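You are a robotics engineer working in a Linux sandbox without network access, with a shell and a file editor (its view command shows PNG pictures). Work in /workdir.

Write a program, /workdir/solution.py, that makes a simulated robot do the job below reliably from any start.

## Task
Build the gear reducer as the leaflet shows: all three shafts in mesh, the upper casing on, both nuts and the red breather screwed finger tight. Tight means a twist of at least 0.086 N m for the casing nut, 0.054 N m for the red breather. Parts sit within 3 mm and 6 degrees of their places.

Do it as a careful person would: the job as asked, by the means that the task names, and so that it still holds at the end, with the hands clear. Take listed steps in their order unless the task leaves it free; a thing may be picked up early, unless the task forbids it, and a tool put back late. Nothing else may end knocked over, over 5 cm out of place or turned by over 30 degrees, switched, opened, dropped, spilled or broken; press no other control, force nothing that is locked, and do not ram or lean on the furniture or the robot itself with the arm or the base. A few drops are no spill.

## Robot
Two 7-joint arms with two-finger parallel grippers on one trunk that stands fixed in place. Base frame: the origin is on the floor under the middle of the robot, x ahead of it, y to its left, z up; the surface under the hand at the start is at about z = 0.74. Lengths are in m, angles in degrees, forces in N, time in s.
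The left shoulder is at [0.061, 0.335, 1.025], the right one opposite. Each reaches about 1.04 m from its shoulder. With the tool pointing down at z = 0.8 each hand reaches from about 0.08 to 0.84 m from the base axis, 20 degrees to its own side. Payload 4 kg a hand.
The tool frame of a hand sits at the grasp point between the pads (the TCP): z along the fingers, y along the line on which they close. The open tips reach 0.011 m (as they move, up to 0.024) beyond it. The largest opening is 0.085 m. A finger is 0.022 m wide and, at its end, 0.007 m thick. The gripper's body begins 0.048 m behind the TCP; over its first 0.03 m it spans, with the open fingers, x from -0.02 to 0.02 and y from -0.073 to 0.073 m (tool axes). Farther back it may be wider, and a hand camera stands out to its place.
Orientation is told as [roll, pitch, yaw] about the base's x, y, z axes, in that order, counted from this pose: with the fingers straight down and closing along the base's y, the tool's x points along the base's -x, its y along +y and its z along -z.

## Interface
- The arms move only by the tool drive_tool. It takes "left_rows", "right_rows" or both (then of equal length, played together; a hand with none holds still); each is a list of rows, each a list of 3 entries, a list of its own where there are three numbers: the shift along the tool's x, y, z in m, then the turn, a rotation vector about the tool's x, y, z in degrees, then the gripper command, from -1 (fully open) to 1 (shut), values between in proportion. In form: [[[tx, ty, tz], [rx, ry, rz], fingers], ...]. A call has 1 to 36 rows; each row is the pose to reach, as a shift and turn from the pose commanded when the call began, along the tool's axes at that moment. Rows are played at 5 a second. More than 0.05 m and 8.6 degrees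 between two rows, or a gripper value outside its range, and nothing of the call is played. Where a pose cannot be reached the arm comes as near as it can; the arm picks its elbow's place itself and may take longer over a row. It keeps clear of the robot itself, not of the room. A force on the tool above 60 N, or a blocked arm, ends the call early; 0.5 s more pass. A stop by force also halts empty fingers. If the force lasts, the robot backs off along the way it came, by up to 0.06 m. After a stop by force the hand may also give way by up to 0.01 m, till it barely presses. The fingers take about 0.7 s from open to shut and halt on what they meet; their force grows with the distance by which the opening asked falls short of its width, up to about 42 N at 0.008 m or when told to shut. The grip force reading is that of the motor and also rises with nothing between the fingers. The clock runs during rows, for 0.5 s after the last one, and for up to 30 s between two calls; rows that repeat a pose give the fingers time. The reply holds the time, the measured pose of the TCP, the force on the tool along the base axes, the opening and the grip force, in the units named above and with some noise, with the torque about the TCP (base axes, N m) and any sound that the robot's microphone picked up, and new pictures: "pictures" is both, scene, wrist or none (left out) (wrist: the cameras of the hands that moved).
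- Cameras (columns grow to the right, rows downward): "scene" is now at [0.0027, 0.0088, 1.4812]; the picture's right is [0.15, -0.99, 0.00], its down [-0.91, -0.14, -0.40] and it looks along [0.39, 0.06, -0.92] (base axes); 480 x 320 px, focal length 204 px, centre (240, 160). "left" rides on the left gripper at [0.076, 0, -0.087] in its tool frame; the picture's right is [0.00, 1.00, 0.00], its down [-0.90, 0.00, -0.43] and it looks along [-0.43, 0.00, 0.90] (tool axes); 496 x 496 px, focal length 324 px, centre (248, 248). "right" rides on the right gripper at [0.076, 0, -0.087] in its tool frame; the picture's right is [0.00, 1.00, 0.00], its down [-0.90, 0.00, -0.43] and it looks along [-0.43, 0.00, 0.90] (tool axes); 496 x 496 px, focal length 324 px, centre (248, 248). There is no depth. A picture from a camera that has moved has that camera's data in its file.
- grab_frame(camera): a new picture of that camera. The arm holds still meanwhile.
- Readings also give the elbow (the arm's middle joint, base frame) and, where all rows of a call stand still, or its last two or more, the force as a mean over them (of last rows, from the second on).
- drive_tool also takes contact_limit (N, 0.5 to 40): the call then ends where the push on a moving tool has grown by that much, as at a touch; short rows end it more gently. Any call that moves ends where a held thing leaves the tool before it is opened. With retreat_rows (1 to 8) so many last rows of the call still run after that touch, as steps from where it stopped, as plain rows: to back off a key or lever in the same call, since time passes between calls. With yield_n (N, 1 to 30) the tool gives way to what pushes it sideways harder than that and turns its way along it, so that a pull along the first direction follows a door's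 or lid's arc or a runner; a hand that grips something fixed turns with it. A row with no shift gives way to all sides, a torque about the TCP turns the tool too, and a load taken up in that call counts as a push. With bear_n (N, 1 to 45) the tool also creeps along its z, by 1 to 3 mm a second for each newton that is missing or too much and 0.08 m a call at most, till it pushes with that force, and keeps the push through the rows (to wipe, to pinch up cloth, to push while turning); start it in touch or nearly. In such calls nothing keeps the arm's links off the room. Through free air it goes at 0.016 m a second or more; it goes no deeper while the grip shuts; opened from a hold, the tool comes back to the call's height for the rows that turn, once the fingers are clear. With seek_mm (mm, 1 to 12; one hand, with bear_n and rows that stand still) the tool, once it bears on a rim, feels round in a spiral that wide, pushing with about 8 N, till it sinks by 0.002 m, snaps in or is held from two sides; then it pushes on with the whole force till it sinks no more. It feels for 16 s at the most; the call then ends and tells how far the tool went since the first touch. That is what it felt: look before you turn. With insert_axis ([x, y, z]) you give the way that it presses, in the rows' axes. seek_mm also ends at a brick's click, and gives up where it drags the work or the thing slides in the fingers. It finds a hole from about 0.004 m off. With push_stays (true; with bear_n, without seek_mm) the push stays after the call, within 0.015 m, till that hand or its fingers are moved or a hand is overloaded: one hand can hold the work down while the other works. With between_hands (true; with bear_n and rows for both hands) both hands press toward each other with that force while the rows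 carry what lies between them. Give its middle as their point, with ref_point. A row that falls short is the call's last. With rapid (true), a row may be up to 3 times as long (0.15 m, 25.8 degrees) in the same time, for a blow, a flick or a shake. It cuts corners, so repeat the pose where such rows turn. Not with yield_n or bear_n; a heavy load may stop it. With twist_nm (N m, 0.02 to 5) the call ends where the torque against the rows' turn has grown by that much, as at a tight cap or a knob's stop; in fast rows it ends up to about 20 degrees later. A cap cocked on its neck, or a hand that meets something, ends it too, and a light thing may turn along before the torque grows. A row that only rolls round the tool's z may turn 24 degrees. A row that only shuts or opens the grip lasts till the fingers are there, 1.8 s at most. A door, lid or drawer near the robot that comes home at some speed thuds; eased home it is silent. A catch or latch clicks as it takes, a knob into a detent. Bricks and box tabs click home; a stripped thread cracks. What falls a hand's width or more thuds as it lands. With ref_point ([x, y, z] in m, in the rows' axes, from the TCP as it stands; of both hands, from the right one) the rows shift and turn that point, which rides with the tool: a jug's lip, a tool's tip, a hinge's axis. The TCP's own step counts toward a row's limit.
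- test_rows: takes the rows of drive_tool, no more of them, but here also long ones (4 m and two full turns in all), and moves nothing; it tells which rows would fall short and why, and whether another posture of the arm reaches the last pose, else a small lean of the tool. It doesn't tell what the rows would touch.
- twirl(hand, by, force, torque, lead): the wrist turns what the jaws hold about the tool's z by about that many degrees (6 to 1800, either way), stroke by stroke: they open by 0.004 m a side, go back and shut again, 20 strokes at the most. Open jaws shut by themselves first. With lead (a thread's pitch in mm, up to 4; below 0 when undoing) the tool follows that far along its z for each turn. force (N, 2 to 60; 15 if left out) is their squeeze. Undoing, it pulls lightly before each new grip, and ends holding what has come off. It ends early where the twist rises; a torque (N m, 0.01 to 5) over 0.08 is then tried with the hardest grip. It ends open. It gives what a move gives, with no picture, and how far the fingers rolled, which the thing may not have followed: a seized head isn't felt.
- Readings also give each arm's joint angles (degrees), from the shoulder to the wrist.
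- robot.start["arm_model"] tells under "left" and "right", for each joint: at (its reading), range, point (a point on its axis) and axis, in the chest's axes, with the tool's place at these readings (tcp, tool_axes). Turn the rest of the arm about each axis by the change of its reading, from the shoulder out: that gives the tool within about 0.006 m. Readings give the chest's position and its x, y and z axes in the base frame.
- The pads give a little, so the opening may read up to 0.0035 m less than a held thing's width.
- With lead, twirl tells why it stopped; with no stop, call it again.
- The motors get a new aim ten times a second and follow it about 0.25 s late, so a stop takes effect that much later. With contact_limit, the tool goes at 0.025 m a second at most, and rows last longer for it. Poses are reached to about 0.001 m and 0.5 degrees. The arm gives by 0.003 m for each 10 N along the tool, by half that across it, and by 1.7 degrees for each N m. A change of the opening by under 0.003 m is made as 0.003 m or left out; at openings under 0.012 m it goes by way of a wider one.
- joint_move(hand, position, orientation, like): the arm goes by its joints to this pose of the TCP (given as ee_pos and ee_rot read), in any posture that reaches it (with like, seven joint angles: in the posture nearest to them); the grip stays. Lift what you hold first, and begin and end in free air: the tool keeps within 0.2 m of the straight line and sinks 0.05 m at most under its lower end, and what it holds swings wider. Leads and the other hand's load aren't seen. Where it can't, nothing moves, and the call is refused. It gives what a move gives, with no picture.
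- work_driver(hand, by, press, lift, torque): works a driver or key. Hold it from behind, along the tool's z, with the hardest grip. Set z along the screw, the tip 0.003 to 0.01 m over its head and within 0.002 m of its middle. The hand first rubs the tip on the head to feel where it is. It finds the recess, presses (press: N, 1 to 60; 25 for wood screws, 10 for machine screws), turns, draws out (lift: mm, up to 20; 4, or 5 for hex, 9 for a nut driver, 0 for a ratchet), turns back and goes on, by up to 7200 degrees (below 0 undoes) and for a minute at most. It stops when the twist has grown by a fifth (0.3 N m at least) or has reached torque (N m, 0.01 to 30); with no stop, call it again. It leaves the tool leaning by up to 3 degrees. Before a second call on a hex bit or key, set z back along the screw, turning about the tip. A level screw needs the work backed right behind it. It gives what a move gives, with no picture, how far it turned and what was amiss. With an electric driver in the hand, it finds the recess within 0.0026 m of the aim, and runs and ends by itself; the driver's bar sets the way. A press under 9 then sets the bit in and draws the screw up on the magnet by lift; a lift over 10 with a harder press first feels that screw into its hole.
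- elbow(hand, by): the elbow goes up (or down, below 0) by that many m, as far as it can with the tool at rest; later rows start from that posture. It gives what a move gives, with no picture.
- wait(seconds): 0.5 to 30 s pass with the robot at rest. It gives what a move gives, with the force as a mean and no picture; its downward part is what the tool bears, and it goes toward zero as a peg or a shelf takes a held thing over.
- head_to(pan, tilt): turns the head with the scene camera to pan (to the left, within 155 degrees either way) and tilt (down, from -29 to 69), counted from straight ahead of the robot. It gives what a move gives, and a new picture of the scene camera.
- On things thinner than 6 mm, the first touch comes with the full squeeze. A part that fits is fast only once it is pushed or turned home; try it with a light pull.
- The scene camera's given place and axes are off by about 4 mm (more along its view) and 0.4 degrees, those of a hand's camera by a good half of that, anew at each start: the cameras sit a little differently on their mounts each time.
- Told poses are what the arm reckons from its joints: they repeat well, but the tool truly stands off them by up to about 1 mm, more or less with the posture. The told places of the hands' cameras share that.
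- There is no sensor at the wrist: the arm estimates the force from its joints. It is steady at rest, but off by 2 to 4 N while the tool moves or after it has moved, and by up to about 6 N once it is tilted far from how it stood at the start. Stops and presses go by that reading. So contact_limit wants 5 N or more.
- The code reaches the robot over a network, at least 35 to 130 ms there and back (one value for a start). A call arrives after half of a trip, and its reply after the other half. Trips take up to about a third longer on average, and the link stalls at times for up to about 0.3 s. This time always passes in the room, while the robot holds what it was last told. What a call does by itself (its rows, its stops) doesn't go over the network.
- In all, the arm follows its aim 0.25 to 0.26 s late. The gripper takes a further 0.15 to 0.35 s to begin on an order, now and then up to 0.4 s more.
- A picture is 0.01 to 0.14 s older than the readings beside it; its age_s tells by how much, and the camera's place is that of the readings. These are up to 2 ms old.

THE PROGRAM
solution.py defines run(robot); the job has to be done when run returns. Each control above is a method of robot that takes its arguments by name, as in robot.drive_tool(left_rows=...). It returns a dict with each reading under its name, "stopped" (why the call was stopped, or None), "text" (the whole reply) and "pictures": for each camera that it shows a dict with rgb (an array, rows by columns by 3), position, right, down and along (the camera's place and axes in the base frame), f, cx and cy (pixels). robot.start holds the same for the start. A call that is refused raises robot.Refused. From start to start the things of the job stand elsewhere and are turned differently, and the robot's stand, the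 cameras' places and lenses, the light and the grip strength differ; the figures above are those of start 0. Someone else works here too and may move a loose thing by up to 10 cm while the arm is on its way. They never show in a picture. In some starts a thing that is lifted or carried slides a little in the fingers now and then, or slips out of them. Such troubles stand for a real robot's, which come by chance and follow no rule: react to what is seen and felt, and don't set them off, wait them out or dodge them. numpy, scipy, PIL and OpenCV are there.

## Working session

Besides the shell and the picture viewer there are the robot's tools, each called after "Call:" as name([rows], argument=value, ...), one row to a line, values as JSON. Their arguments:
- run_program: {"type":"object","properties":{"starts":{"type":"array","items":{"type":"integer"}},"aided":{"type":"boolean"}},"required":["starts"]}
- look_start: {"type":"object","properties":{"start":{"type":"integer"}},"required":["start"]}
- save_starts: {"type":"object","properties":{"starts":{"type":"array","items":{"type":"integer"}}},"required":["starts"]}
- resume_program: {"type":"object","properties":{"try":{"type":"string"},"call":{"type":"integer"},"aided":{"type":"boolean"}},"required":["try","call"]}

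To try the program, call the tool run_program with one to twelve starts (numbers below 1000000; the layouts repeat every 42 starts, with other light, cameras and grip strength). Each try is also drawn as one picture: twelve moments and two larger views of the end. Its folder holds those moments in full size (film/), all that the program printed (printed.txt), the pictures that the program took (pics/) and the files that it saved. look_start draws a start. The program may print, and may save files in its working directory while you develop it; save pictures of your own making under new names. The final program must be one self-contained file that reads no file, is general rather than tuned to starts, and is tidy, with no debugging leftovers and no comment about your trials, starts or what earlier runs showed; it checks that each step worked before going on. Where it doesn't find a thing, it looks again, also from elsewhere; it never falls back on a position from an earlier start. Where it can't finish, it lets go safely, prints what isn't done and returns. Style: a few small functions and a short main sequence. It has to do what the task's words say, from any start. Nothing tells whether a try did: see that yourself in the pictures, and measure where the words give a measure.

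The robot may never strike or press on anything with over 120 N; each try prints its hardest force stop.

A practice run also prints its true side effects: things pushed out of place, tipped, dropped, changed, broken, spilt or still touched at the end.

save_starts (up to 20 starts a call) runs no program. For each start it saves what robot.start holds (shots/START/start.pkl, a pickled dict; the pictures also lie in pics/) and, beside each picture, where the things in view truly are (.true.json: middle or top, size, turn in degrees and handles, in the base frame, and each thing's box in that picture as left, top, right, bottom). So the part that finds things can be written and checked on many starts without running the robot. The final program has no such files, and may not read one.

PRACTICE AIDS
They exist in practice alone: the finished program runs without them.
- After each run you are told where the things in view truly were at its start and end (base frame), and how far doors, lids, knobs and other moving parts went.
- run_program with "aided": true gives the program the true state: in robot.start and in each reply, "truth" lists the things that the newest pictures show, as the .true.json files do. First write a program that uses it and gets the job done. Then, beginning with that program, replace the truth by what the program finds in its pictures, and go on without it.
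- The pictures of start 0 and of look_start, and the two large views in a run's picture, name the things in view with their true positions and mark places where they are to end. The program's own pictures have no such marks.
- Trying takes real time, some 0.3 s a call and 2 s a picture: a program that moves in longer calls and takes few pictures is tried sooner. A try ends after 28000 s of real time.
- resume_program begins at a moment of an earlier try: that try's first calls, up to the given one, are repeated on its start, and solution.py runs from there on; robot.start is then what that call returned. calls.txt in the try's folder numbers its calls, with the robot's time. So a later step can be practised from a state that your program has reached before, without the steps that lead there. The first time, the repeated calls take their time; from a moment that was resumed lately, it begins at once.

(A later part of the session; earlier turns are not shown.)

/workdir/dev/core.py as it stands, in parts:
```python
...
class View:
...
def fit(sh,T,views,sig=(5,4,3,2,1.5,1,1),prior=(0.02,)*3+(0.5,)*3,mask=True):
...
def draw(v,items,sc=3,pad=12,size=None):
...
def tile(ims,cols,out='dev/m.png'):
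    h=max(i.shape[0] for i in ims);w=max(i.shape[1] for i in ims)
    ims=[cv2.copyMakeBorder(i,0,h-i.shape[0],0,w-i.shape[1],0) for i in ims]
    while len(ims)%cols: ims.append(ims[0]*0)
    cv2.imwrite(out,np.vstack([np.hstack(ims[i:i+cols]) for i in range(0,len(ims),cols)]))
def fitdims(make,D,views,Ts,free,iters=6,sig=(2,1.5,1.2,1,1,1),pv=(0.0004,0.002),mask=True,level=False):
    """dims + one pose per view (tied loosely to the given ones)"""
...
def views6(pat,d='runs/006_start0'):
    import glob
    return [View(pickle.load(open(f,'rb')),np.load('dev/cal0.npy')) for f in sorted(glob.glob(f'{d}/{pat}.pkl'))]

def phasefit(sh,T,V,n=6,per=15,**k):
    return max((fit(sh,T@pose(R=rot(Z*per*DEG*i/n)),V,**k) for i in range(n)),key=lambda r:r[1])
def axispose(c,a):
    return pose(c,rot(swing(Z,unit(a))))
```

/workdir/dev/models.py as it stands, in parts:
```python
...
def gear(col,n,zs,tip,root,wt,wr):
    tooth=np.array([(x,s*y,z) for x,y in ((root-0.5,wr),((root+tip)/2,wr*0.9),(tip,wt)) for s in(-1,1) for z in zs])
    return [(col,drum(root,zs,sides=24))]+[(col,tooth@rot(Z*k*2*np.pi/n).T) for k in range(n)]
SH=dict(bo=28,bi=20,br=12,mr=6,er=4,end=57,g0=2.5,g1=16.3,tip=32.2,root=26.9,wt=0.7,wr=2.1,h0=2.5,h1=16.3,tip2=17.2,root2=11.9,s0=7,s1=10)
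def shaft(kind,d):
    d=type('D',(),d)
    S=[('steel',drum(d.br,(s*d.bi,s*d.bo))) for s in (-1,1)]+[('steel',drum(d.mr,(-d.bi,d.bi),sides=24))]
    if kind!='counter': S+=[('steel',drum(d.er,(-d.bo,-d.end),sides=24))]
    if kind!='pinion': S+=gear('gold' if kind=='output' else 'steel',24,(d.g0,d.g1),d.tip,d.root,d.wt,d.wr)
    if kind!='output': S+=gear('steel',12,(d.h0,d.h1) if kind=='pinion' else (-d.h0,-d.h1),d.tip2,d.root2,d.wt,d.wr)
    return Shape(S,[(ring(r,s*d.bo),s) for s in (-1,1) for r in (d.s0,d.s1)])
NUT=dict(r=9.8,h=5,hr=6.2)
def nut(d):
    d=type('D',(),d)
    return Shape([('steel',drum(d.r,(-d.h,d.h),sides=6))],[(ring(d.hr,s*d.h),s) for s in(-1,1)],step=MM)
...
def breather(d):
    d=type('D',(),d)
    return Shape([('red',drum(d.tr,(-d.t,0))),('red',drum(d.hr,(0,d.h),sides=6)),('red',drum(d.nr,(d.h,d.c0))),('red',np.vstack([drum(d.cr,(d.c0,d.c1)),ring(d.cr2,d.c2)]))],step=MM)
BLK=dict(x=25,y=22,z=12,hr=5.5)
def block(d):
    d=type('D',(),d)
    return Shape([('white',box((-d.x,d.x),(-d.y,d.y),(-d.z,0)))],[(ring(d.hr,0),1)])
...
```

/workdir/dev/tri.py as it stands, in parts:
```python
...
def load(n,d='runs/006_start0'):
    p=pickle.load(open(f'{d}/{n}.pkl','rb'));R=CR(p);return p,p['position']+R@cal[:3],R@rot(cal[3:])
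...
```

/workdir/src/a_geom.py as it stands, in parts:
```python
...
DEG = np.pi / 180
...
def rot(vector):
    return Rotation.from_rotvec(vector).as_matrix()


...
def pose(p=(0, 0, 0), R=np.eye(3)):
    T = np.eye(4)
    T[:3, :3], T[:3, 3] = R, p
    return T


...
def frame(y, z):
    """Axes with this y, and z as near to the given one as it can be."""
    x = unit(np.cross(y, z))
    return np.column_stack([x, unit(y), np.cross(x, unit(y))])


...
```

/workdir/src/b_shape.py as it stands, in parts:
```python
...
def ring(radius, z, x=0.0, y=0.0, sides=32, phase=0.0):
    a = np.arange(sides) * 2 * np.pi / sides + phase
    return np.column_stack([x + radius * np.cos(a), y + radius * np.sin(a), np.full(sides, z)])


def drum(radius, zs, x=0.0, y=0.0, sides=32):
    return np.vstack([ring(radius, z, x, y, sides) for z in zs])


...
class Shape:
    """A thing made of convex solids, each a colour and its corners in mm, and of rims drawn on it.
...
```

View /workdir/start0/pics/000_scene.png

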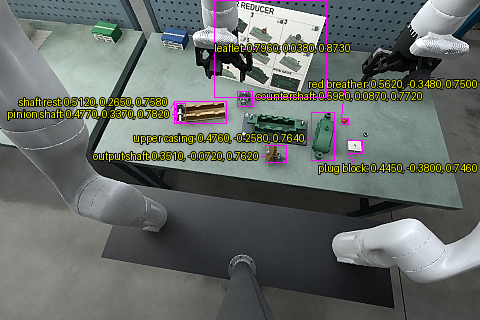

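```bash
cd /workdir; ls runs/007_start3 runs/006_start0 pics start0/pics; cat dev/pk.py; tail -40 solution.py; python3 - <<'E'
import json
print(json.dumps(json.load(open('shots/0/pics/000_scene.true.json')))[:3000])
import pickle
s=pickle.load(open('shots/0/start.pkl','rb'));print(s.keys());print(s['arm_model'])
E
```

```text
pics:

runs/006_start0:
blk0_a.pkl
blk0_top.pkl
blk1_a.pkl
blk1_top.pkl
bre1_a.pkl
bre1_top.pkl
bre2_a.pkl
bre2_top.pkl
bre3_a.pkl
bre3_top.pkl
calls.txt
case0_a.pkl
case0_b.pkl
case0_top.pkl
case180_a.pkl
case180_b.pkl
case180_top.pkl
case270_a.pkl
case270_b.pkl
case270_top.pkl
case90_a.pkl
case90_b.pkl
case90_top.pkl
case_top.pkl
case_topl.pkl
case_topr.pkl
cnt0_a.pkl
cnt1_top.pkl
cnt2_top.pkl
cnt3_a.pkl
film
film.png
nut0_a.pkl
nut0_top.pkl
nut1_a.pkl
nut1_top.pkl
out0_a.pkl
out0_top.pkl
out1_a.pkl
out1_top.pkl
out2_a.pkl
out2_top.pkl
out3_top.pkl
pics
printed.txt
solution.py
upp0_a.pkl
upp0_top.pkl
upp1_a.pkl
upp1_top.pkl
upp2_a.pkl
upp2_top.pkl
upp3_a.pkl
upp3_top.pkl

runs/007_start3:
calls.txt
film
film.png
left_case0_-15.pkl
left_case0_15.pkl
left_case180_-15.pkl
left_case180_15.pkl
left_case90_-15.pkl
left_case90_15.pkl
left_fing-0.3.pkl
left_fing-0.6.pkl
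left_fing-1.pkl
left_fing0.3.pkl
left_fing0.6.pkl
left_fing0.pkl
left_fing1.pkl
left_pin0_0.pkl
left_pin0_1.pkl
left_pin1_0.pkl
left_pin1_1.pkl
left_pin2_0.pkl
left_rest0.pkl
left_rest1.pkl
pics
printed.txt
right_bre0_0.pkl
right_bre0_1.pkl
right_bre0_far.pkl
right_bre1_0.pkl
right_bre1_1.pkl
right_bre1_far.pkl
right_bre2_0.pkl
right_bre2_1.pkl
right_bre2_far.pkl
right_case0_-15.pkl
right_case0_15.pkl
right_case180_-15.pkl
right_case180_15.pkl
right_case90_-15.pkl
right_case90_15.pkl
right_fing-0.3.pkl
right_fing-0.6.pkl
right_fing-1.pkl
right_fing0.3.pkl
right_fing0.6.pkl
right_fing0.pkl
right_fing1.pkl
solution.py

start0/pics:
000_left.json
000_left.png
000_right.json
000_right.png
000_scene.json
000_scene.png
import sys,cv2,numpy as np,os,pickle
out,cols,sc,rot=sys.argv[1],int(sys.argv[2]),float(sys.argv[3]),int(sys.argv[4])
crop=None
ims=[]
for f in sys.argv[5:]:
    if f.startswith('crop='): crop=list(map(int,f[5:].split(',')));continue
    im=pickle.load(open(f,'rb'))['rgb'][:,:,::-1].copy() if f.endswith('pkl') else cv2.imread(f)
    if crop: im=im[crop[1]:crop[3],crop[0]:crop[2]]
    if rot: im=im[::-1,::-1].copy()
    im=cv2.resize(im,None,fx=sc,fy=sc,interpolation=cv2.INTER_CUBIC if sc>1 else cv2.INTER_AREA)
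    cv2.putText(im,os.path.basename(f)[:-4],(3,14),0,0.5,(0,255,255),1)
    ims.append(im)
h=max(i.shape[0] for i in ims);w=max(i.shape[1] for i in ims)
ims=[cv2.copyMakeBorder(i,0,h-i.shape[0],0,w-i.shape[1],0) for i in ims]
while len(ims)%cols: ims.append(ims[0]*0)
cv2.imwrite(out,np.vstack([np.hstack(ims[i:i+cols]) for i in range(0,len(ims),cols)]))
    L=Arm(robot,'left');R=Arm(robot,'right')
    truth=robot.start['truth']
    def shot(name,t,d,Rm,A):
        p=np.array(t)-Rm@CAM_R[:,2]*d-Rm@CAM_P
        q,e=A.ik(p,Rm)
        if e>0.002 or (np.abs(q)>A.lim-0.05).any(): print(name,'skip',np.degrees(q).round(),e);return
        if np.linalg.norm(rotvec(A.R.T@Rm))>0.8 or np.linalg.norm(p-A.p)>0.1:
            A.go([A.p[0],A.p[1],max(0.9,A.p[2])])
            A.go([p[0],p[1],max(0.9,p[2])],Rm)
        o=A.cam(t,d,Rm)
        return save(name,A)
    def save(name,A):
        o=A.pic();p=o['pictures'][A.n];p['tcp']=A.mp;p['R']=A.mR;p['w']=A.w;p['truth']=o['truth']
        pickle.dump(p,open(name+'.pkl','wb'));return o
    b=np.array(th(robot.start,'plug block')[0]['centre'])
    k=np.array([b[0]+0.035,b[1]+0.32,0.78])
    L.go([0.35,0.45,1.05])
    for A,s in ((R,-1),(L,1)):
        for y in (0,90,180):
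            for t in (15,-15):
                shot(f'{A.n}_case{y}_{t}',k,0.22,rpy(0,t,s*y),A)
        if A is R:
            for j in range(3):
                t=th({'truth':truth},'red breather')[0]
                o=shot(f'right_bre{j}_far',t['centre'],0.25,rpy(0,0,-60-90*j),A)
                if o and th(o,'red breather'): truth=o['truth'];t=th(o,'red breather')[0]
                shot(f'right_bre{j}_0',t['centre'],0.14,rpy(0,0,-60-90*j),A)
                shot(f'right_bre{j}_1',t['centre'],0.14,rpy(0,22,-60-90*j),A)
        else:
            t=th(robot.start,'pinion shaft')[0]
            for j in range(3):
                shot(f'left_pin{j}_0',t['centre'],0.16,rpy(0,0,t['yaw']+90+90*j),A)
                shot(f'left_pin{j}_1',t['centre'],0.16,rpy(0,22,t['yaw']+90+90*j),A)
            t=th(robot.start,'shaft rest')[0]
            for j in range(2):shot(f'left_rest{j}',t['centre'],0.24,rpy(0,0,t['yaw']+90+90*j),A)
        A.go([A.p[0],A.p[1],0.95])
        A.go([b[0]-0.05,b[1]+0.32+s*0.45,0.9],rpy(0,0,s*20))
        for g in (-1,-0.6,-0.3,0,0.3,0.6,1):
            A.go(g=g,hold=2);save(f'{A.n}_fing{g}',A);print(g,A.w,A.o[A.n+'_grip_force'])
        A.go(g=-1,hold=2)
{"time_s": 0.0, "things": [{"name": "output shaft", "centre": [0.351, -0.072, 0.762], "size": [0.064, 0.086, 0.064], "yaw": 177.0, "tilt": 25, "foot_top_z": [0.715, 0.809], "box": [265, 145, 286, 162]}, {"name": "countershaft", "centre": [0.598, 0.087, 0.772], "size": [0.064, 0.057, 0.064], "yaw": -88.0, "tilt": 0, "foot_top_z": [0.74, 0.804], "box": [237, 91, 252, 106]}, {"name": "pinion shaft", "centre": [0.477, 0.337, 0.782], "size": [0.034, 0.084, 0.034], "yaw": -74.0, "tilt": 0, "foot_top_z": [0.764, 0.799], "box": [176, 103, 185, 122]}, {"name": "upper casing", "centre": [0.476, -0.258, 0.764], "size":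 [0.228, 0.066, 0.048], "yaw": -11.0, "tilt": 0, "foot_top_z": [0.74, 0.788], "box": [311, 112, 334, 160]}, {"name": "casing nut", "centre": [0.507, -0.432, 0.745], "size": [0.02, 0.017, 0.01], "yaw": 153.0, "tilt": 0, "foot_top_z": [0.74, 0.75]}, {"name": "casing nut", "centre": [0.344, -0.405, 0.745], "size": [0.02, 0.017, 0.01], "yaw": -161.0, "tilt": 0, "foot_top_z": [0.74, 0.75]}, {"name": "red breather", "centre": [0.562, -0.348, 0.75], "size": [0.022, 0.02, 0.026], "yaw": -137.0, "tilt": 88, "foot_top_z": [0.739, 0.76], "box": [341, 118, 348, 124]}, {"name": "plug block", "centre": [0.445, -0.38, 0.746], "size": [0.05, 0.044, 0.012], "yaw": -90.0, "tilt": 0, "foot_top_z": [0.74, 0.752], "box": [347, 140, 362, 153]}, {"name": "shaft rest", "centre": [0.512, 0.265, 0.758], "size": [0.21, 0.068, 0.036], "yaw": -74.0, "tilt": 0, "foot_top_z": [0.74, 0.776], "box": [174, 101, 226, 123]}, {"name": "leaflet", "centre": [0.796, 0.038, 0.873], "size": [0.42, 0.193, 0.265], "yaw": -101.0, "tilt": 0, "foot_top_z": [0.74, 1.005], "box": [214, 0, 326, 97]}]}
dict_keys(['stopped', 'text', 'clock', 'left_ee_pos', 'left_ee_rot', 'left_wrist_force', 'left_wrist_torque', 'left_width', 'left_grip_force', 'left_joint angles', 'left_elbow', 'right_ee_pos', 'right_ee_rot', 'right_wrist_force', 'right_wrist_torque', 'right_width', 'right_grip_force', 'right_joint angles', 'right_elbow', 'chest position', 'chest axes', 'head pan, tilt', 'pictures', 'arm_model'])
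{'left': {'at': [7.09, 20.9, -30.74, 84.5, 10.87, 77.49, 141.58], 'range': [[-175.0, 175.0], [-126.0, 126.0], [-175.0, 175.0], [2.0, 145.0], [-175.0, 175.0], [-117.0, 117.0], [-175.0, 175.0]], 'point': [[0.06, 0.33, -0.1284], [0.0607, 0.3353, 0.0], [0.1359, 0.3324, 0.1965], [0.2067, 0.3181, 0.3942], [0.3623, 0.1864, 0.3505], [0.4432, 0.1218, 0.3276], [0.4434, 0.1218, 0.1602]], 'axis': [[0.0, 0.0, -1.0], [0.1234, 0.9924, 0.0], [0.354, -0.044, 0.9342], [0.5799, 0.794, -0.1823], [0.7643, -0.6077, -0.2156], [0.6227, 0.7825, 0.0019], [0.0019, 0.0008, -1.0]], 'slides': [False, False, False, False, False, False, False], 'tcp': [0.4437, 0.122, 0.0181], 'tool_axes': [[-1.0, 0.0016, -0.0019], [0.0016, 1.0, 0.0008], [0.0019, 0.0008, -1.0]]}, 'right': {'at': [-45.26, 34.52, -85.31, 88.07, 34.42, 88.81, 140.26], 'range': [[-175.0, 175.0], [-126.0, 126.0], [-175.0, 175.0], [2.0, 145.0], [-175.0, 175.0], [-117.0, 117.0], [-175.0, 175.0]], 'point': [[0.06, -0.33, -0.1284], [0.0562, -0.3338, 0.0], [0.1356, -0.423, 0.1733], [0.2162, -0.5036, 0.3503], [0.373, -0.3662, 0.35], [0.4543, -0.2983, 0.348], [0.4545, -0.2979, 0.1806]], 'axis': [[0.0, 0.0, 1.0], [0.7104, 0.7038, 0.0], [-0.3989, 0.4026, -0.8239], [-0.5199, 0.6408, 0.5649], [-0.7684, -0.6397, 0.0186], [-0.6399, 0.7685, -0.0003], [-0.0019, -0.0012, 1.0]], 'slides': [False, False, False, False, False, False, False], 'tcp': [0.4548, -0.2978, 0.0385], 'tool_axes': [[-1.0, -0.0008, -0.0019], [-0.0008, 1.0, 0.0012], [0.0019, 0.0012, -1.0]]}}
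```

```bash
cd /workdir; python3 dev/pk.py dev/m.png 4 2 0 crop=128,128,368,368 runs/007_start3/right_bre[012]_[01].pkl runs/007_start3/left_pin[01]_[01].pkl runs/006_start0/nut0_a.pkl runs/006_start0/blk0_a.pkl; python3 dev/pk.py dev/m2.png 3 1.3 0 crop=0,60,496,400 runs/007_start3/right_case0_15.pkl runs/007_start3/right_case90_15.pkl runs/007_start3/left_rest0.pkl runs/006_start0/upp0_a.pkl runs/006_start0/cnt0_a.pkl runs/006_start0/out0_a.pkl
```

```text
(no output)
```

View /workdir/dev/m.png

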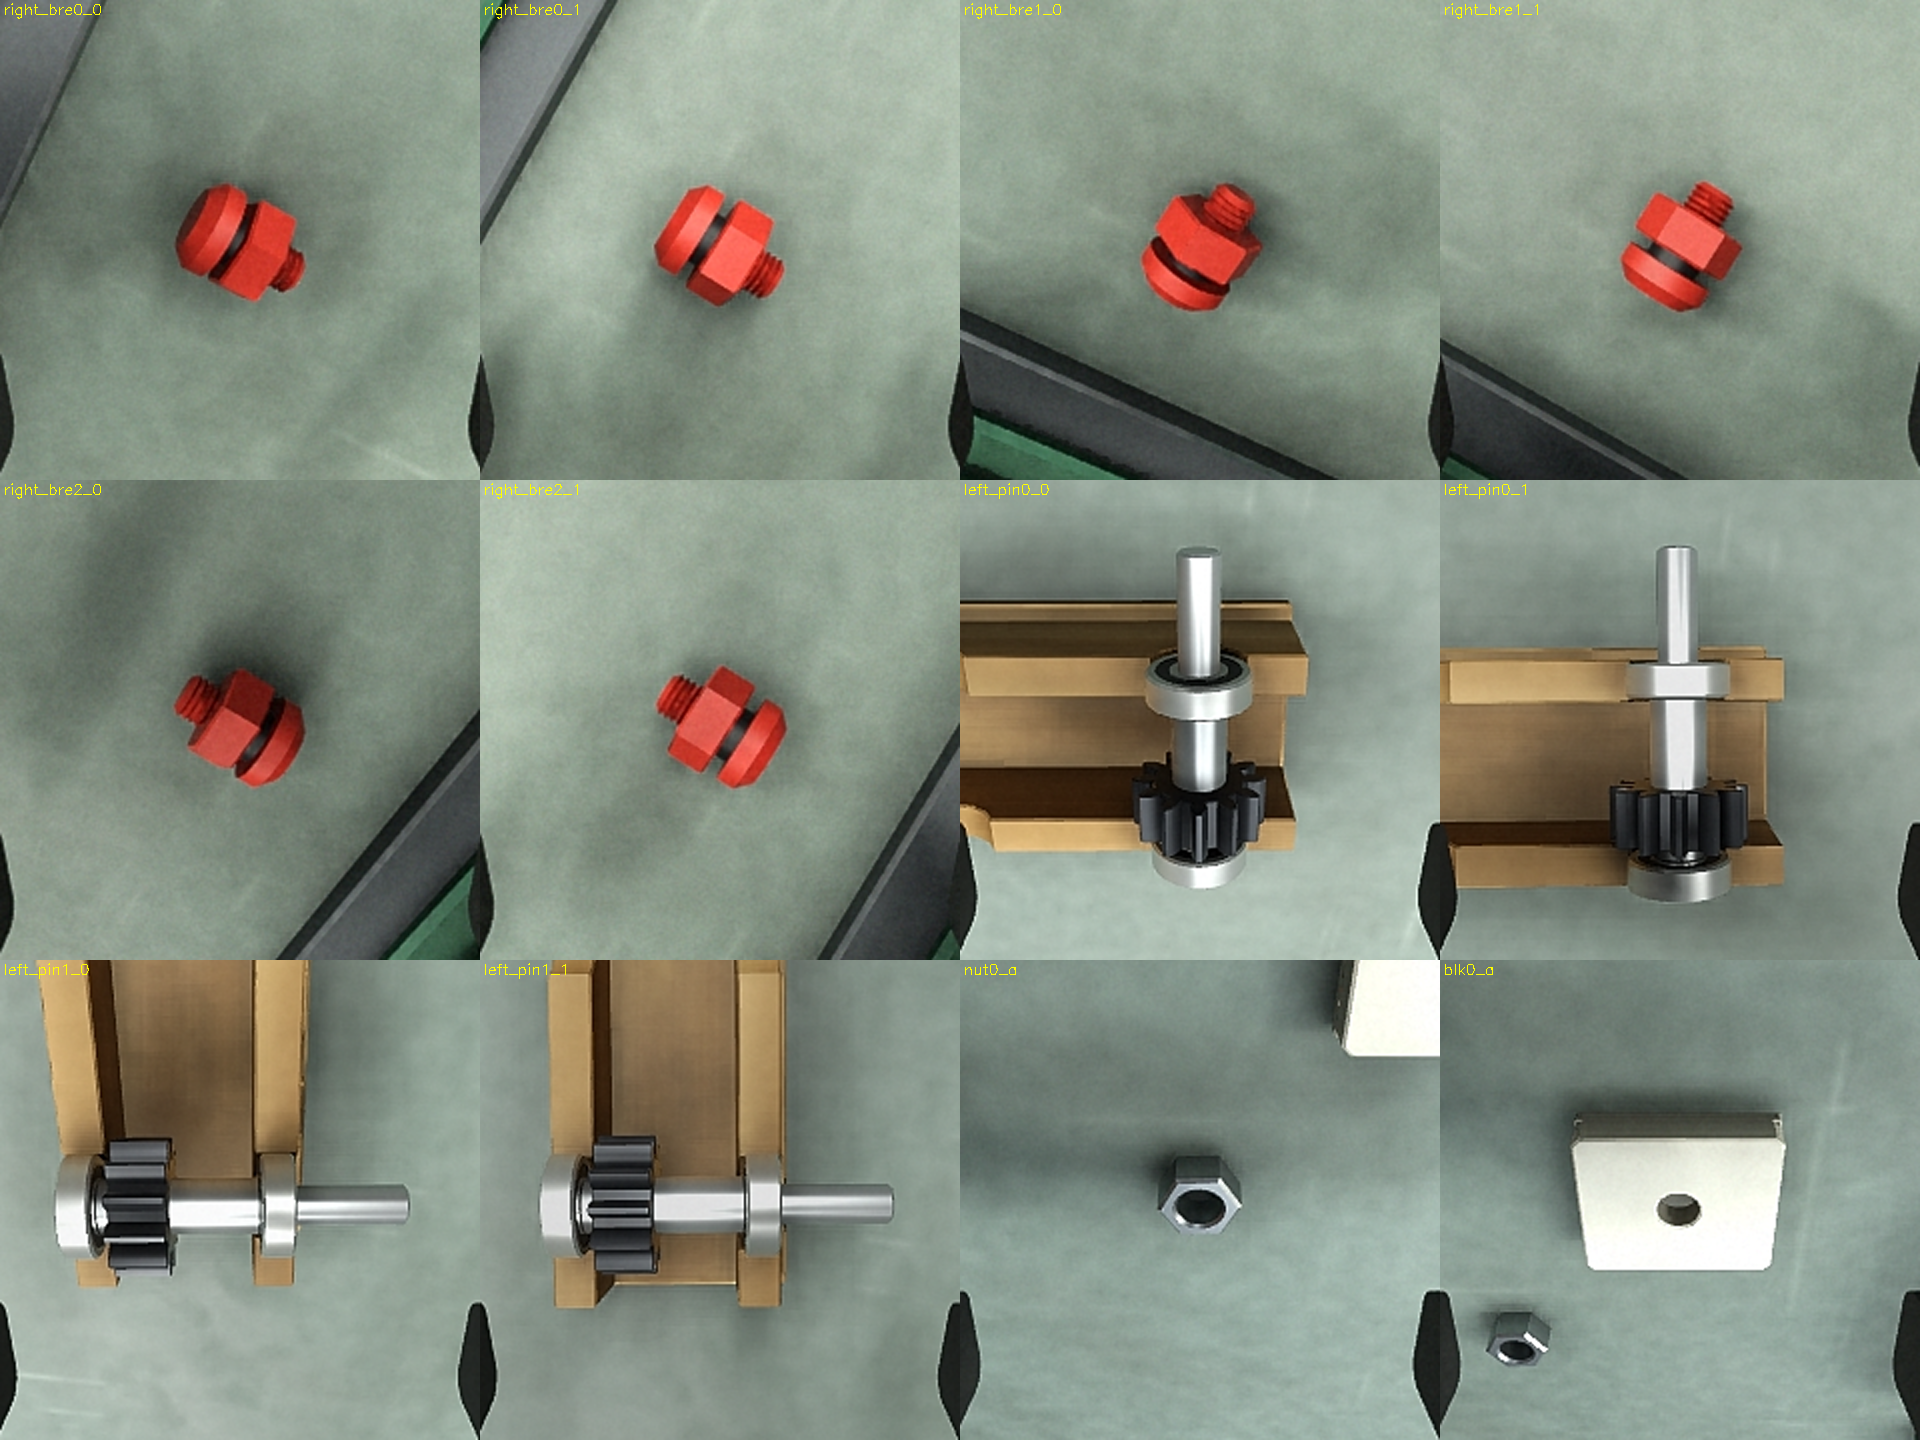

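View /workdir/dev/m2.png

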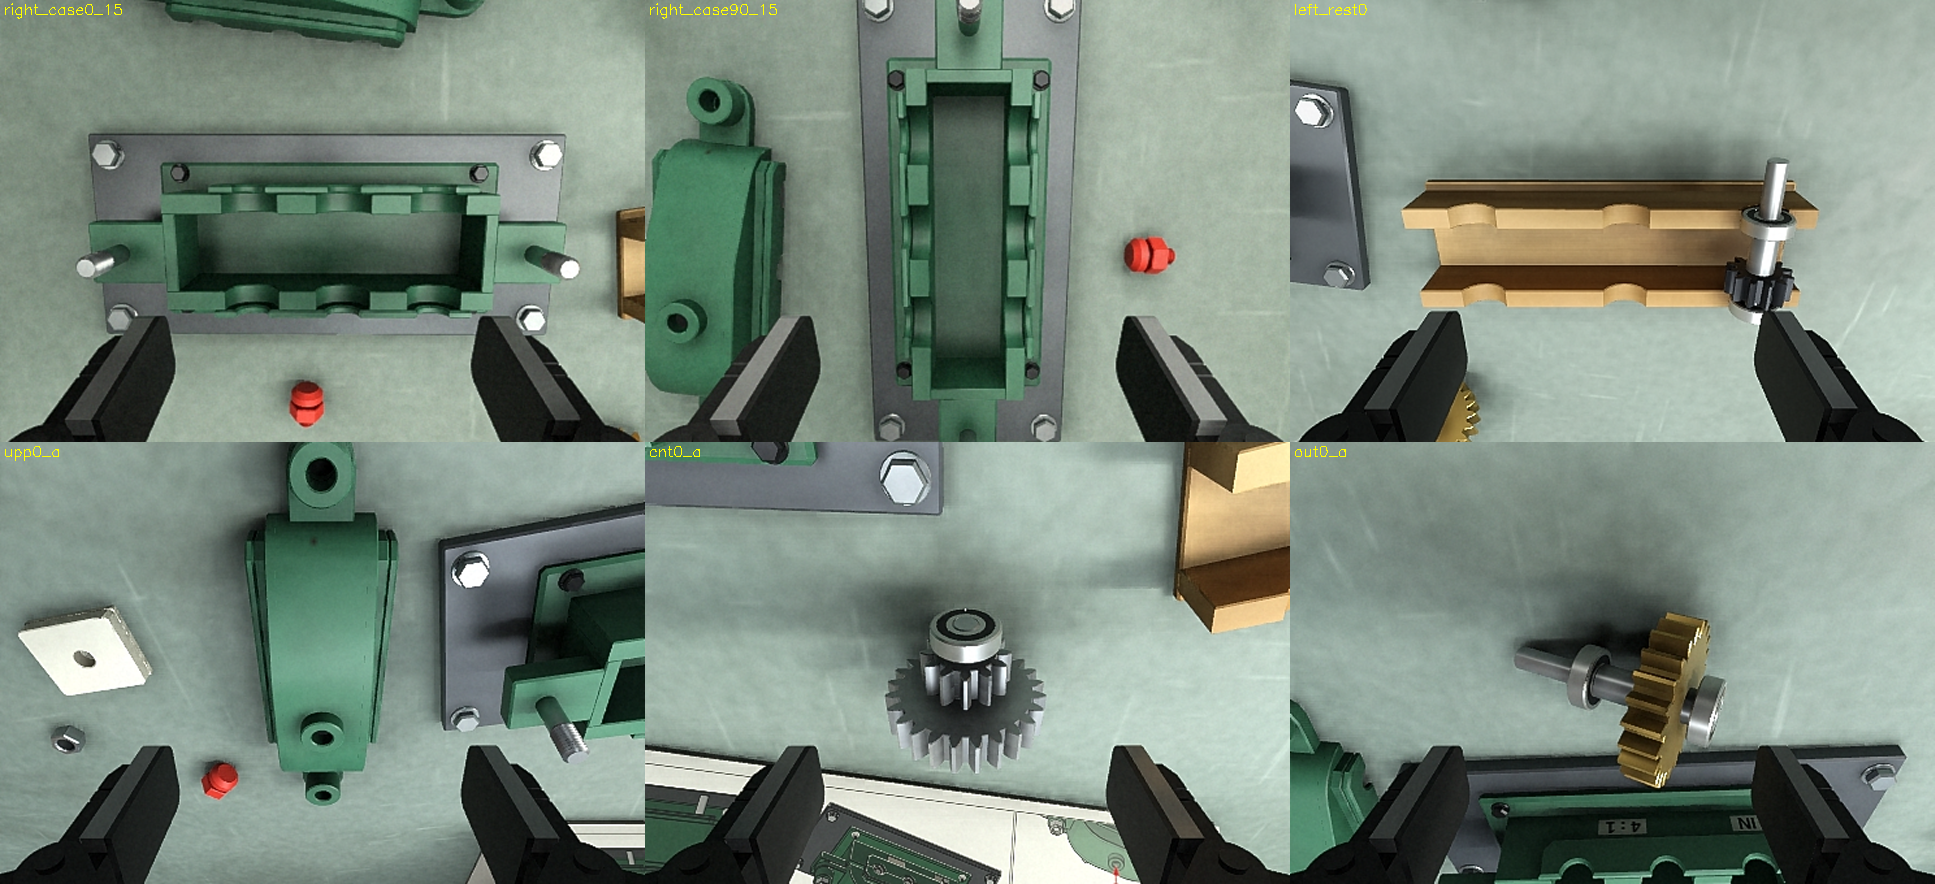

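```bash
cd /workdir; cat > dev/f3.py <<'E'
exec(open('dev/core.py').read())
import glob
cals=pickle.load(open('dev/cals.pkl','rb'))
def views7(st,pat):
    h=pat.split('_')[0]
    return [View(pickle.load(open(f,'rb')),cals[st,h][1]) for f in sorted(glob.glob(f'runs/007_start{st}/{pat}.pkl'))]
def tr(v,name): return [t for t in v.raw['truth'] if t['name']==name][0]
ims=[]
BRE=dict(tr=4.7,t=7.5,hr=11,h=8.5,nr=7,c0=12,cr=10,c1=16,c2=19,cr2=7)
for st in (3,7,20):
    V=views7(st,'right_bre?_[01]');t=tr(V[-1],'red breather');print(t)
    sh=breather(BRE);best=None
    for y in range(0,360,15):
        a=np.array([np.cos(y*DEG),np.sin(y*DEG),0]);c=np.array(t['centre'])-a*0.0055
        for ph in (0,30):
            r=fit(sh,pose(c,frame(np.cross(Z,a),a))@pose(R=rot(Z*ph*DEG)),V[-2:],sig=(3,2,1.5,1),prior=(0.003,)*3+(0.2,)*3)
            if best is None or r[1]>best[1]:best=r
    T,s=fit(sh,best[0],V);print(s,T.round(3))
    D,Ts=fitdims(breather,BRE,V,[T]*len(V),list(BRE))
    ims+=[draw(v,[(breather(D),U)],size=300) for v,U in list(zip(V,Ts))[:3]]
for st in (3,7,20):
    V=views7(st,'left_pin?_[01]');t=tr(V[-1],'pinion shaft');print(t)
    D=dict(SH,end=56);mk=lambda d:shaft('pinion',d);sh=mk(D)
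    y=t['yaw']*DEG;a=np.array([-np.sin(y),np.cos(y),0]);c=np.array(t['centre'])+a*0.014
    T,s=phasefit(sh,axispose(c,a),V,per=30)
    D,Ts=fitdims(mk,D,V,[T]*len(V),'bo bi br mr er end h0 h1 tip2 root2 wt wr s0 s1'.split());print(Ts[0].round(4))
    ims+=[draw(v,[(mk(D),U)],size=300) for v,U in list(zip(V,Ts))[:2]]
V=views6('nut*');sh=nut(NUT)
for vv,c in ((V[:2],None),(V[2:],None)):
  pass
T,s=phasefit(sh,pose([0.507,-0.432,0.745]),V,per=60);print(s)
D,Ts=fitdims(nut,NUT,V,[T]*len(V),list(NUT));ims+=[draw(v,[(nut(D),U)],size=300) for v,U in list(zip(V,Ts))[:3]]
V=views6('blk*');sh=block(BLK)
T,s=fit(sh,pose([0.445,-0.38,0.752],rot(-Z*90*DEG)),V);print(s)
D,Ts=fitdims(block,BLK,V,[T]*len(V),list(BLK));ims+=[draw(v,[(block(D),U)],size=300) for v,U in list(zip(V,Ts))[:3]]
tile(ims,6)
E
time python3 dev/f3.py
```

```text
{'name': 'red breather', 'centre': [0.537, -0.07, 0.75], 'size': [0.022, 0.02, 0.026], 'yaw': -92.0, 'tilt': 88, 'foot_top_z': [0.739, 0.76]}
0.5462784371918784 [[-0.075 -0.006 -0.997  0.544]
 [-0.491 -0.87   0.043 -0.07 ]
 [-0.868  0.493  0.062  0.748]
 [ 0.     0.     0.     1.   ]]
{'tr': 4.42, 't': 6.98, 'hr': 10.93, 'h': 8.86, 'nr': 5.95, 'c0': 11.83, 'cr': 9.85, 'c1': 16.05, 'c2': 18.86, 'cr2': 6.65} 0.667 [ 0.5438 -0.0704  0.748 ]
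{'name': 'red breather', 'centre': [0.361, -0.189, 0.75], 'size': [0.022, 0.02, 0.026], 'yaw': -94.0, 'tilt': 88, 'foot_top_z': [0.739, 0.76]}
0.486992696827333 [[-0.103 -0.039 -0.994  0.367]
 [-0.498 -0.863  0.085 -0.19 ]
 [-0.861  0.504  0.07   0.748]
 [ 0.     0.     0.     1.   ]]
{'tr': 4.42, 't': 7.0, 'hr': 10.87, 'h': 8.74, 'nr': 6.13, 'c0': 11.85, 'cr': 9.86, 'c1': 15.98, 'c2': 18.82, 'cr2': 6.64} 0.625 [ 0.367  -0.1899  0.7484]
{'name': 'red breather', 'centre': [0.478, -0.247, 0.75], 'size': [0.022, 0.02, 0.026], 'yaw': 17.0, 'tilt': 87, 'foot_top_z': [0.739, 0.76]}
0.11773922399617338 [[ 0.474  0.829  0.297  0.474]
 [ 0.09   0.29  -0.953 -0.243]
 [-0.876  0.478  0.063  0.746]
 [ 0.     0.     0.     1.   ]]
{'tr': 4.4, 't': 7.2, 'hr': 11.24, 'h': 8.99, 'nr': 5.97, 'c0': 11.96, 'cr': 9.8, 'c1': 16.31, 'c2': 19.18, 'cr2': 6.55} 0.129 [ 0.4735 -0.2432  0.7455]
{'name': 'pinion shaft', 'centre': [0.408, 0.299, 0.782], 'size': [0.034, 0.084, 0.034], 'yaw': -82.0, 'tilt': 0, 'foot_top_z': [0.764, 0.799]}
{'bo': 27.68, 'bi': 20.46, 'br': 12.82, 'mr': 6.97, 'er': 4.99, 'end': 55.57, 'g0': 2.2, 'g1': 15.8, 'tip': 32.3, 'root': 26.9, 'wt': 0.57, 'wr': 1.72, 'h0': 2.05, 'h1': 15.97, 'tip2': 17.22, 'root2': 11.77, 's0': 6.93, 's1': 10.46} 0.515 [0.4215 0.3017 0.7807]
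[[ 0.004  -0.1488  0.9889  0.4215]
 [-0.001   0.9889  0.1488  0.3018]
 [-1.     -0.0016  0.0038  0.7808]
 [ 0.      0.      0.      1.    ]]
{'name': 'pinion shaft', 'centre': [0.38, 0.437, 0.782], 'size': [0.034, 0.084, 0.034], 'yaw': -90.0, 'tilt': 0, 'foot_top_z': [0.764, 0.799]}
{'bo': 27.76, 'bi': 20.46, 'br': 12.82, 'mr': 7.0, 'er': 4.87, 'end': 55.73, 'g0': 2.2, 'g1': 15.8, 'tip': 32.3, 'root': 26.9, 'wt': 0.6, 'wr': 1.25, 'h0': 2.09, 'h1': 16.03, 'tip2': 17.2, 'root2': 11.86, 's0': 6.99, 's1': 10.49} 0.445 [0.3937 0.4377 0.7809]
[[ 0.0074  0.003   1.      0.3937]
 [ 0.501   0.8654 -0.0063  0.4378]
 [-0.8654  0.501   0.0049  0.781 ]
 [ 0.      0.      0.      1.    ]]
{'name': 'pinion shaft', 'centre': [0.486, 0.318, 0.782], 'size': [0.034, 0.084, 0.034], 'yaw': -101.0, 'tilt': 0, 'foot_top_z': [0.764, 0.799]}
{'bo': 27.72, 'bi': 20.44, 'br': 12.73, 'mr': 7.02, 'er': 4.86, 'end': 55.83, 'g0': 2.2, 'g1': 15.8, 'tip': 32.3, 'root': 26.9, 'wt': 0.59, 'wr': 1.18, 'h0': 2.04, 'h1': 16.01, 'tip2': 17.23, 'root2': 11.83, 's0': 6.99, 's1': 10.47} 0.429 [0.5005 0.3162 0.781 ]
[[ 0.0983  0.154   0.9832  0.5006]
 [ 0.488   0.8536 -0.1825  0.3161]
 [-0.8673  0.4977  0.0087  0.781 ]
 [ 0.      0.      0.      1.    ]]
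0.4219347152787573
{'r': 9.03, 'h': 5.06, 'hr': 6.05} 0.665 [ 0.5069 -0.4309  0.7436]
0.736430209057094
{'x': 24.91, 'y': 21.92, 'z': 11.14, 'hr': 5.61} 0.855 [ 0.4453 -0.3792  0.7503]
real	0m18.711s
user	0m31.956s
sys	0m0.100s
```

View /workdir/dev/m.png

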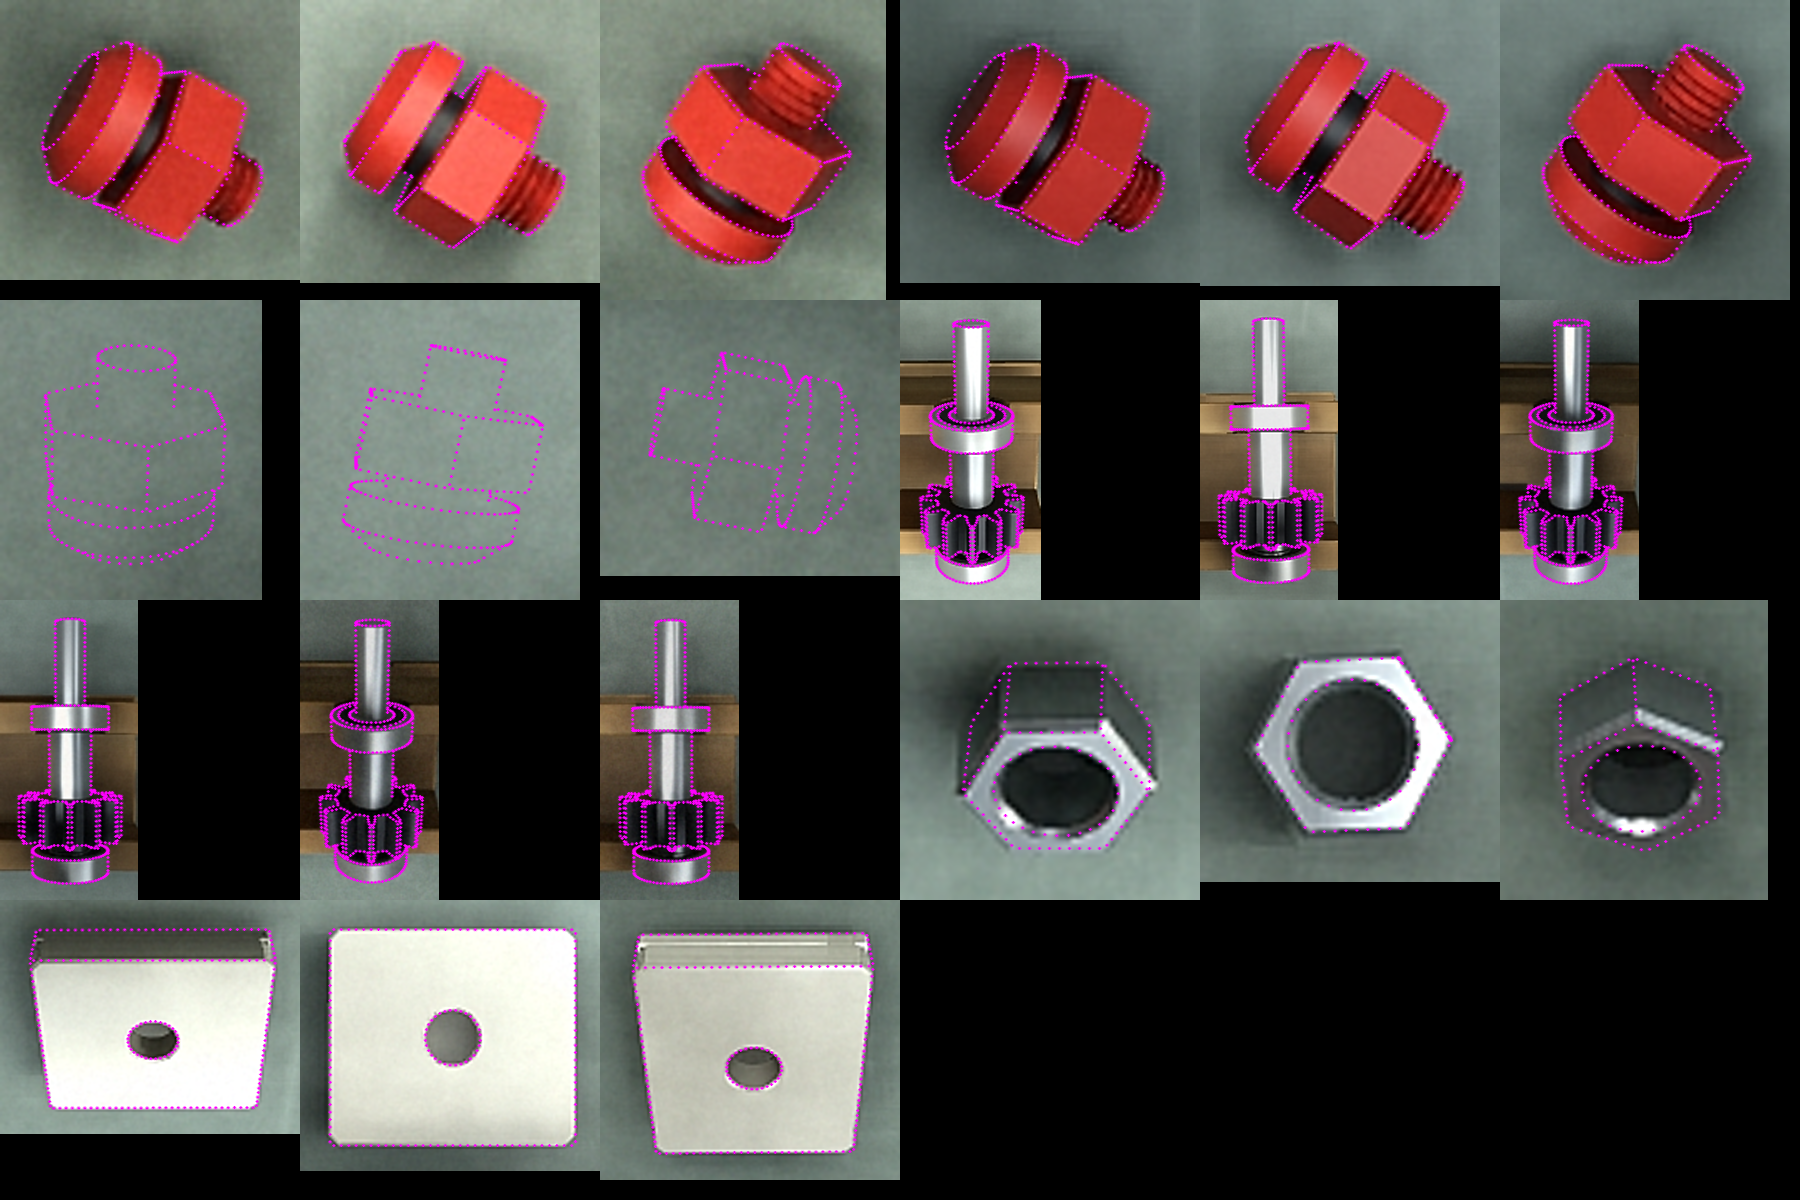

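```bash
cd /workdir; cat > dev/f4.py <<'E'
exec(open('dev/core.py').read())
import glob
V=views6('cnt*')
SH.update(bo=27.7,bi=20.4,br=12.85,mr=7,g0=2.1,g1=15.9,h0=2.1,h1=15.9,tip2=17.2,root2=11.8,s0=7,s1=10.5)
def cnt(ph):
    d=type('D',(),SH)
    S=[('steel',drum(d.br,(s*d.bi,s*d.bo))) for s in (-1,1)]+[('steel',drum(d.mr,(-d.bi,d.bi),sides=24))]
    S+=gear('steel',24,(d.g0,d.g1),d.tip,d.root,d.wt,d.wr)
    S+=[(c,p@rot(Z*ph*DEG).T) for c,p in gear('steel',12,(-d.h0,-d.h1),d.tip2,d.root2,0.6,1.8)]
    return Shape(S,[(ring(r,s*d.bo),s) for s in (-1,1) for r in (d.s0,d.s1)])
y=-88*DEG;a=np.array([-np.sin(y),np.cos(y),0])
best=max((phasefit(cnt(0),axispose([0.598,0.087,0.771],s*a),V,n=4) for s in (-1,1)),key=lambda r:r[1]);print(best)
res=[]
for ph in np.arange(0,30,2.5):
    T,s=fit(cnt(ph),best[0],V,sig=(1.5,1,1));print(ph,round(s,3));res.append((s,ph,T))
s,ph,T=max(res,key=lambda r:r[0]);print(T.round(3))
tile([draw(v,[(cnt(ph),T)],size=480) for v in V],4)
E
python3 dev/f4.py; python3 dev/pk.py dev/m2.png 4 1 0 runs/007_start3/left_fing{-1,-0.6,-0.3,0,0.3,0.6,1}.pkl runs/007_start3/left_case0_15.pkl; head -c 1500 runs/007_start3/calls.txt; cat runs/007_start3/printed.txt | head -30
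```

```text
(array([[ 0.00475087, -0.03114703,  0.99950352,  0.59829674],
       [ 0.13131986,  0.99087829,  0.03025405,  0.08818645],
       [-0.99132867,  0.13111093,  0.00879776,  0.77037896],
       [ 0.        ,  0.        ,  0.        ,  1.        ]]), np.float64(0.4868911139664135))
0.0 0.489
2.5 0.482
5.0 0.482
7.5 0.489
10.0 0.498
12.5 0.492
15.0 0.497
17.5 0.51
20.0 0.522
22.5 0.533
25.0 0.525
27.5 0.505
[[ 0.004 -0.032  0.999  0.598]
 [ 0.13   0.991  0.031  0.088]
 [-0.992  0.13   0.008  0.77 ]
 [ 0.     0.     0.     1.   ]]
1 4.6 s drive_tool
2 9.1 s drive_tool
3 10.7 s drive_tool
4 11.4 s drive_tool
5 13.9 s drive_tool
6 15.6 s drive_tool
7 15.7 s grab_frame
8 17.2 s drive_tool
9 17.3 s grab_frame
10 18.1 s drive_tool
11 21.4 s drive_tool
12 22.4 s drive_tool
13 22.4 s grab_frame
14 24.0 s drive_tool
15 24.0 s grab_frame
16 24.8 s drive_tool
17 28.1 s drive_tool
18 29.1 s drive_tool
19 29.1 s grab_frame
20 30.7 s drive_tool
21 30.8 s grab_frame
22 31.5 s drive_tool
23 35.5 s drive_tool
24 36.4 s drive_tool
25 36.5 s grab_frame
26 37.2 s drive_tool
27 38.2 s drive_tool
28 39.5 s drive_tool
29 39.6 s grab_frame
30 41.0 s drive_tool
31 41.0 s grab_frame
32 42.4 s drive_tool
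33 46.0 s drive_tool
34 47.0 s drive_tool
35 47.0 s grab_frame
36 47.8 s drive_tool
37 48.7 s drive_tool
38 50.1 s drive_tool
39 50.1 s grab_frame
40 51.7 s drive_tool
41 51.8 s grab_frame
42 53.1 s drive_tool
43 56.4 s drive_tool
44 57.4 s drive_tool
45 57.4 s grab_frame
46 58.2 s drive_tool
47 59.1 s drive_tool
48 60.5 s drive_tool
49 60.6 s grab_frame
50 62.1 s drive_tool
51 62.1 s grab_frame
52 63.7 s drive_tool
53 68.2 s drive_tool
54 71.1 s drive_tool
55 72.2 s drive_tool
56 72.3 s grab_frame
57 73.8 s drive_tool
58 73.9 s grab_frame
59 75.5 s drive_tool
60 75.5 s grab_frame
61 76.9 s drive_tool
62 76.9 s grab_frame
63 78.3 s drive_tool
64 78.3 s grab_frame
65 79.9 s drive_tool
66 80.0 s grab_frame
67 81.5 s drive_tool
68 81.6 s grab_frame
69 83.7 s drive_tool
70 84.5 s drive_tool
71 89.0 s drive_tool
72 93.6 s drive_tool-1 0.0853 0.0
-0.6 0.0684 0.1
-0.3 0.0551 0.1
0 0.0425 0.1
0.3 0.0299 0.1
0.6 0.0173 0.0
1 0.0 21.8
left_pin2_1 skip [ -28.   30.  -55.  146.   99.   34. -122.] 5.9700740245860155e-05
-1 0.0853 0.0
-0.6 0.0684 0.0
-0.3 0.0551 0.1
0 0.0425 0.1
0.3 0.0302 0.1
0.6 0.0173 0.0
1 0.0 20.9
```

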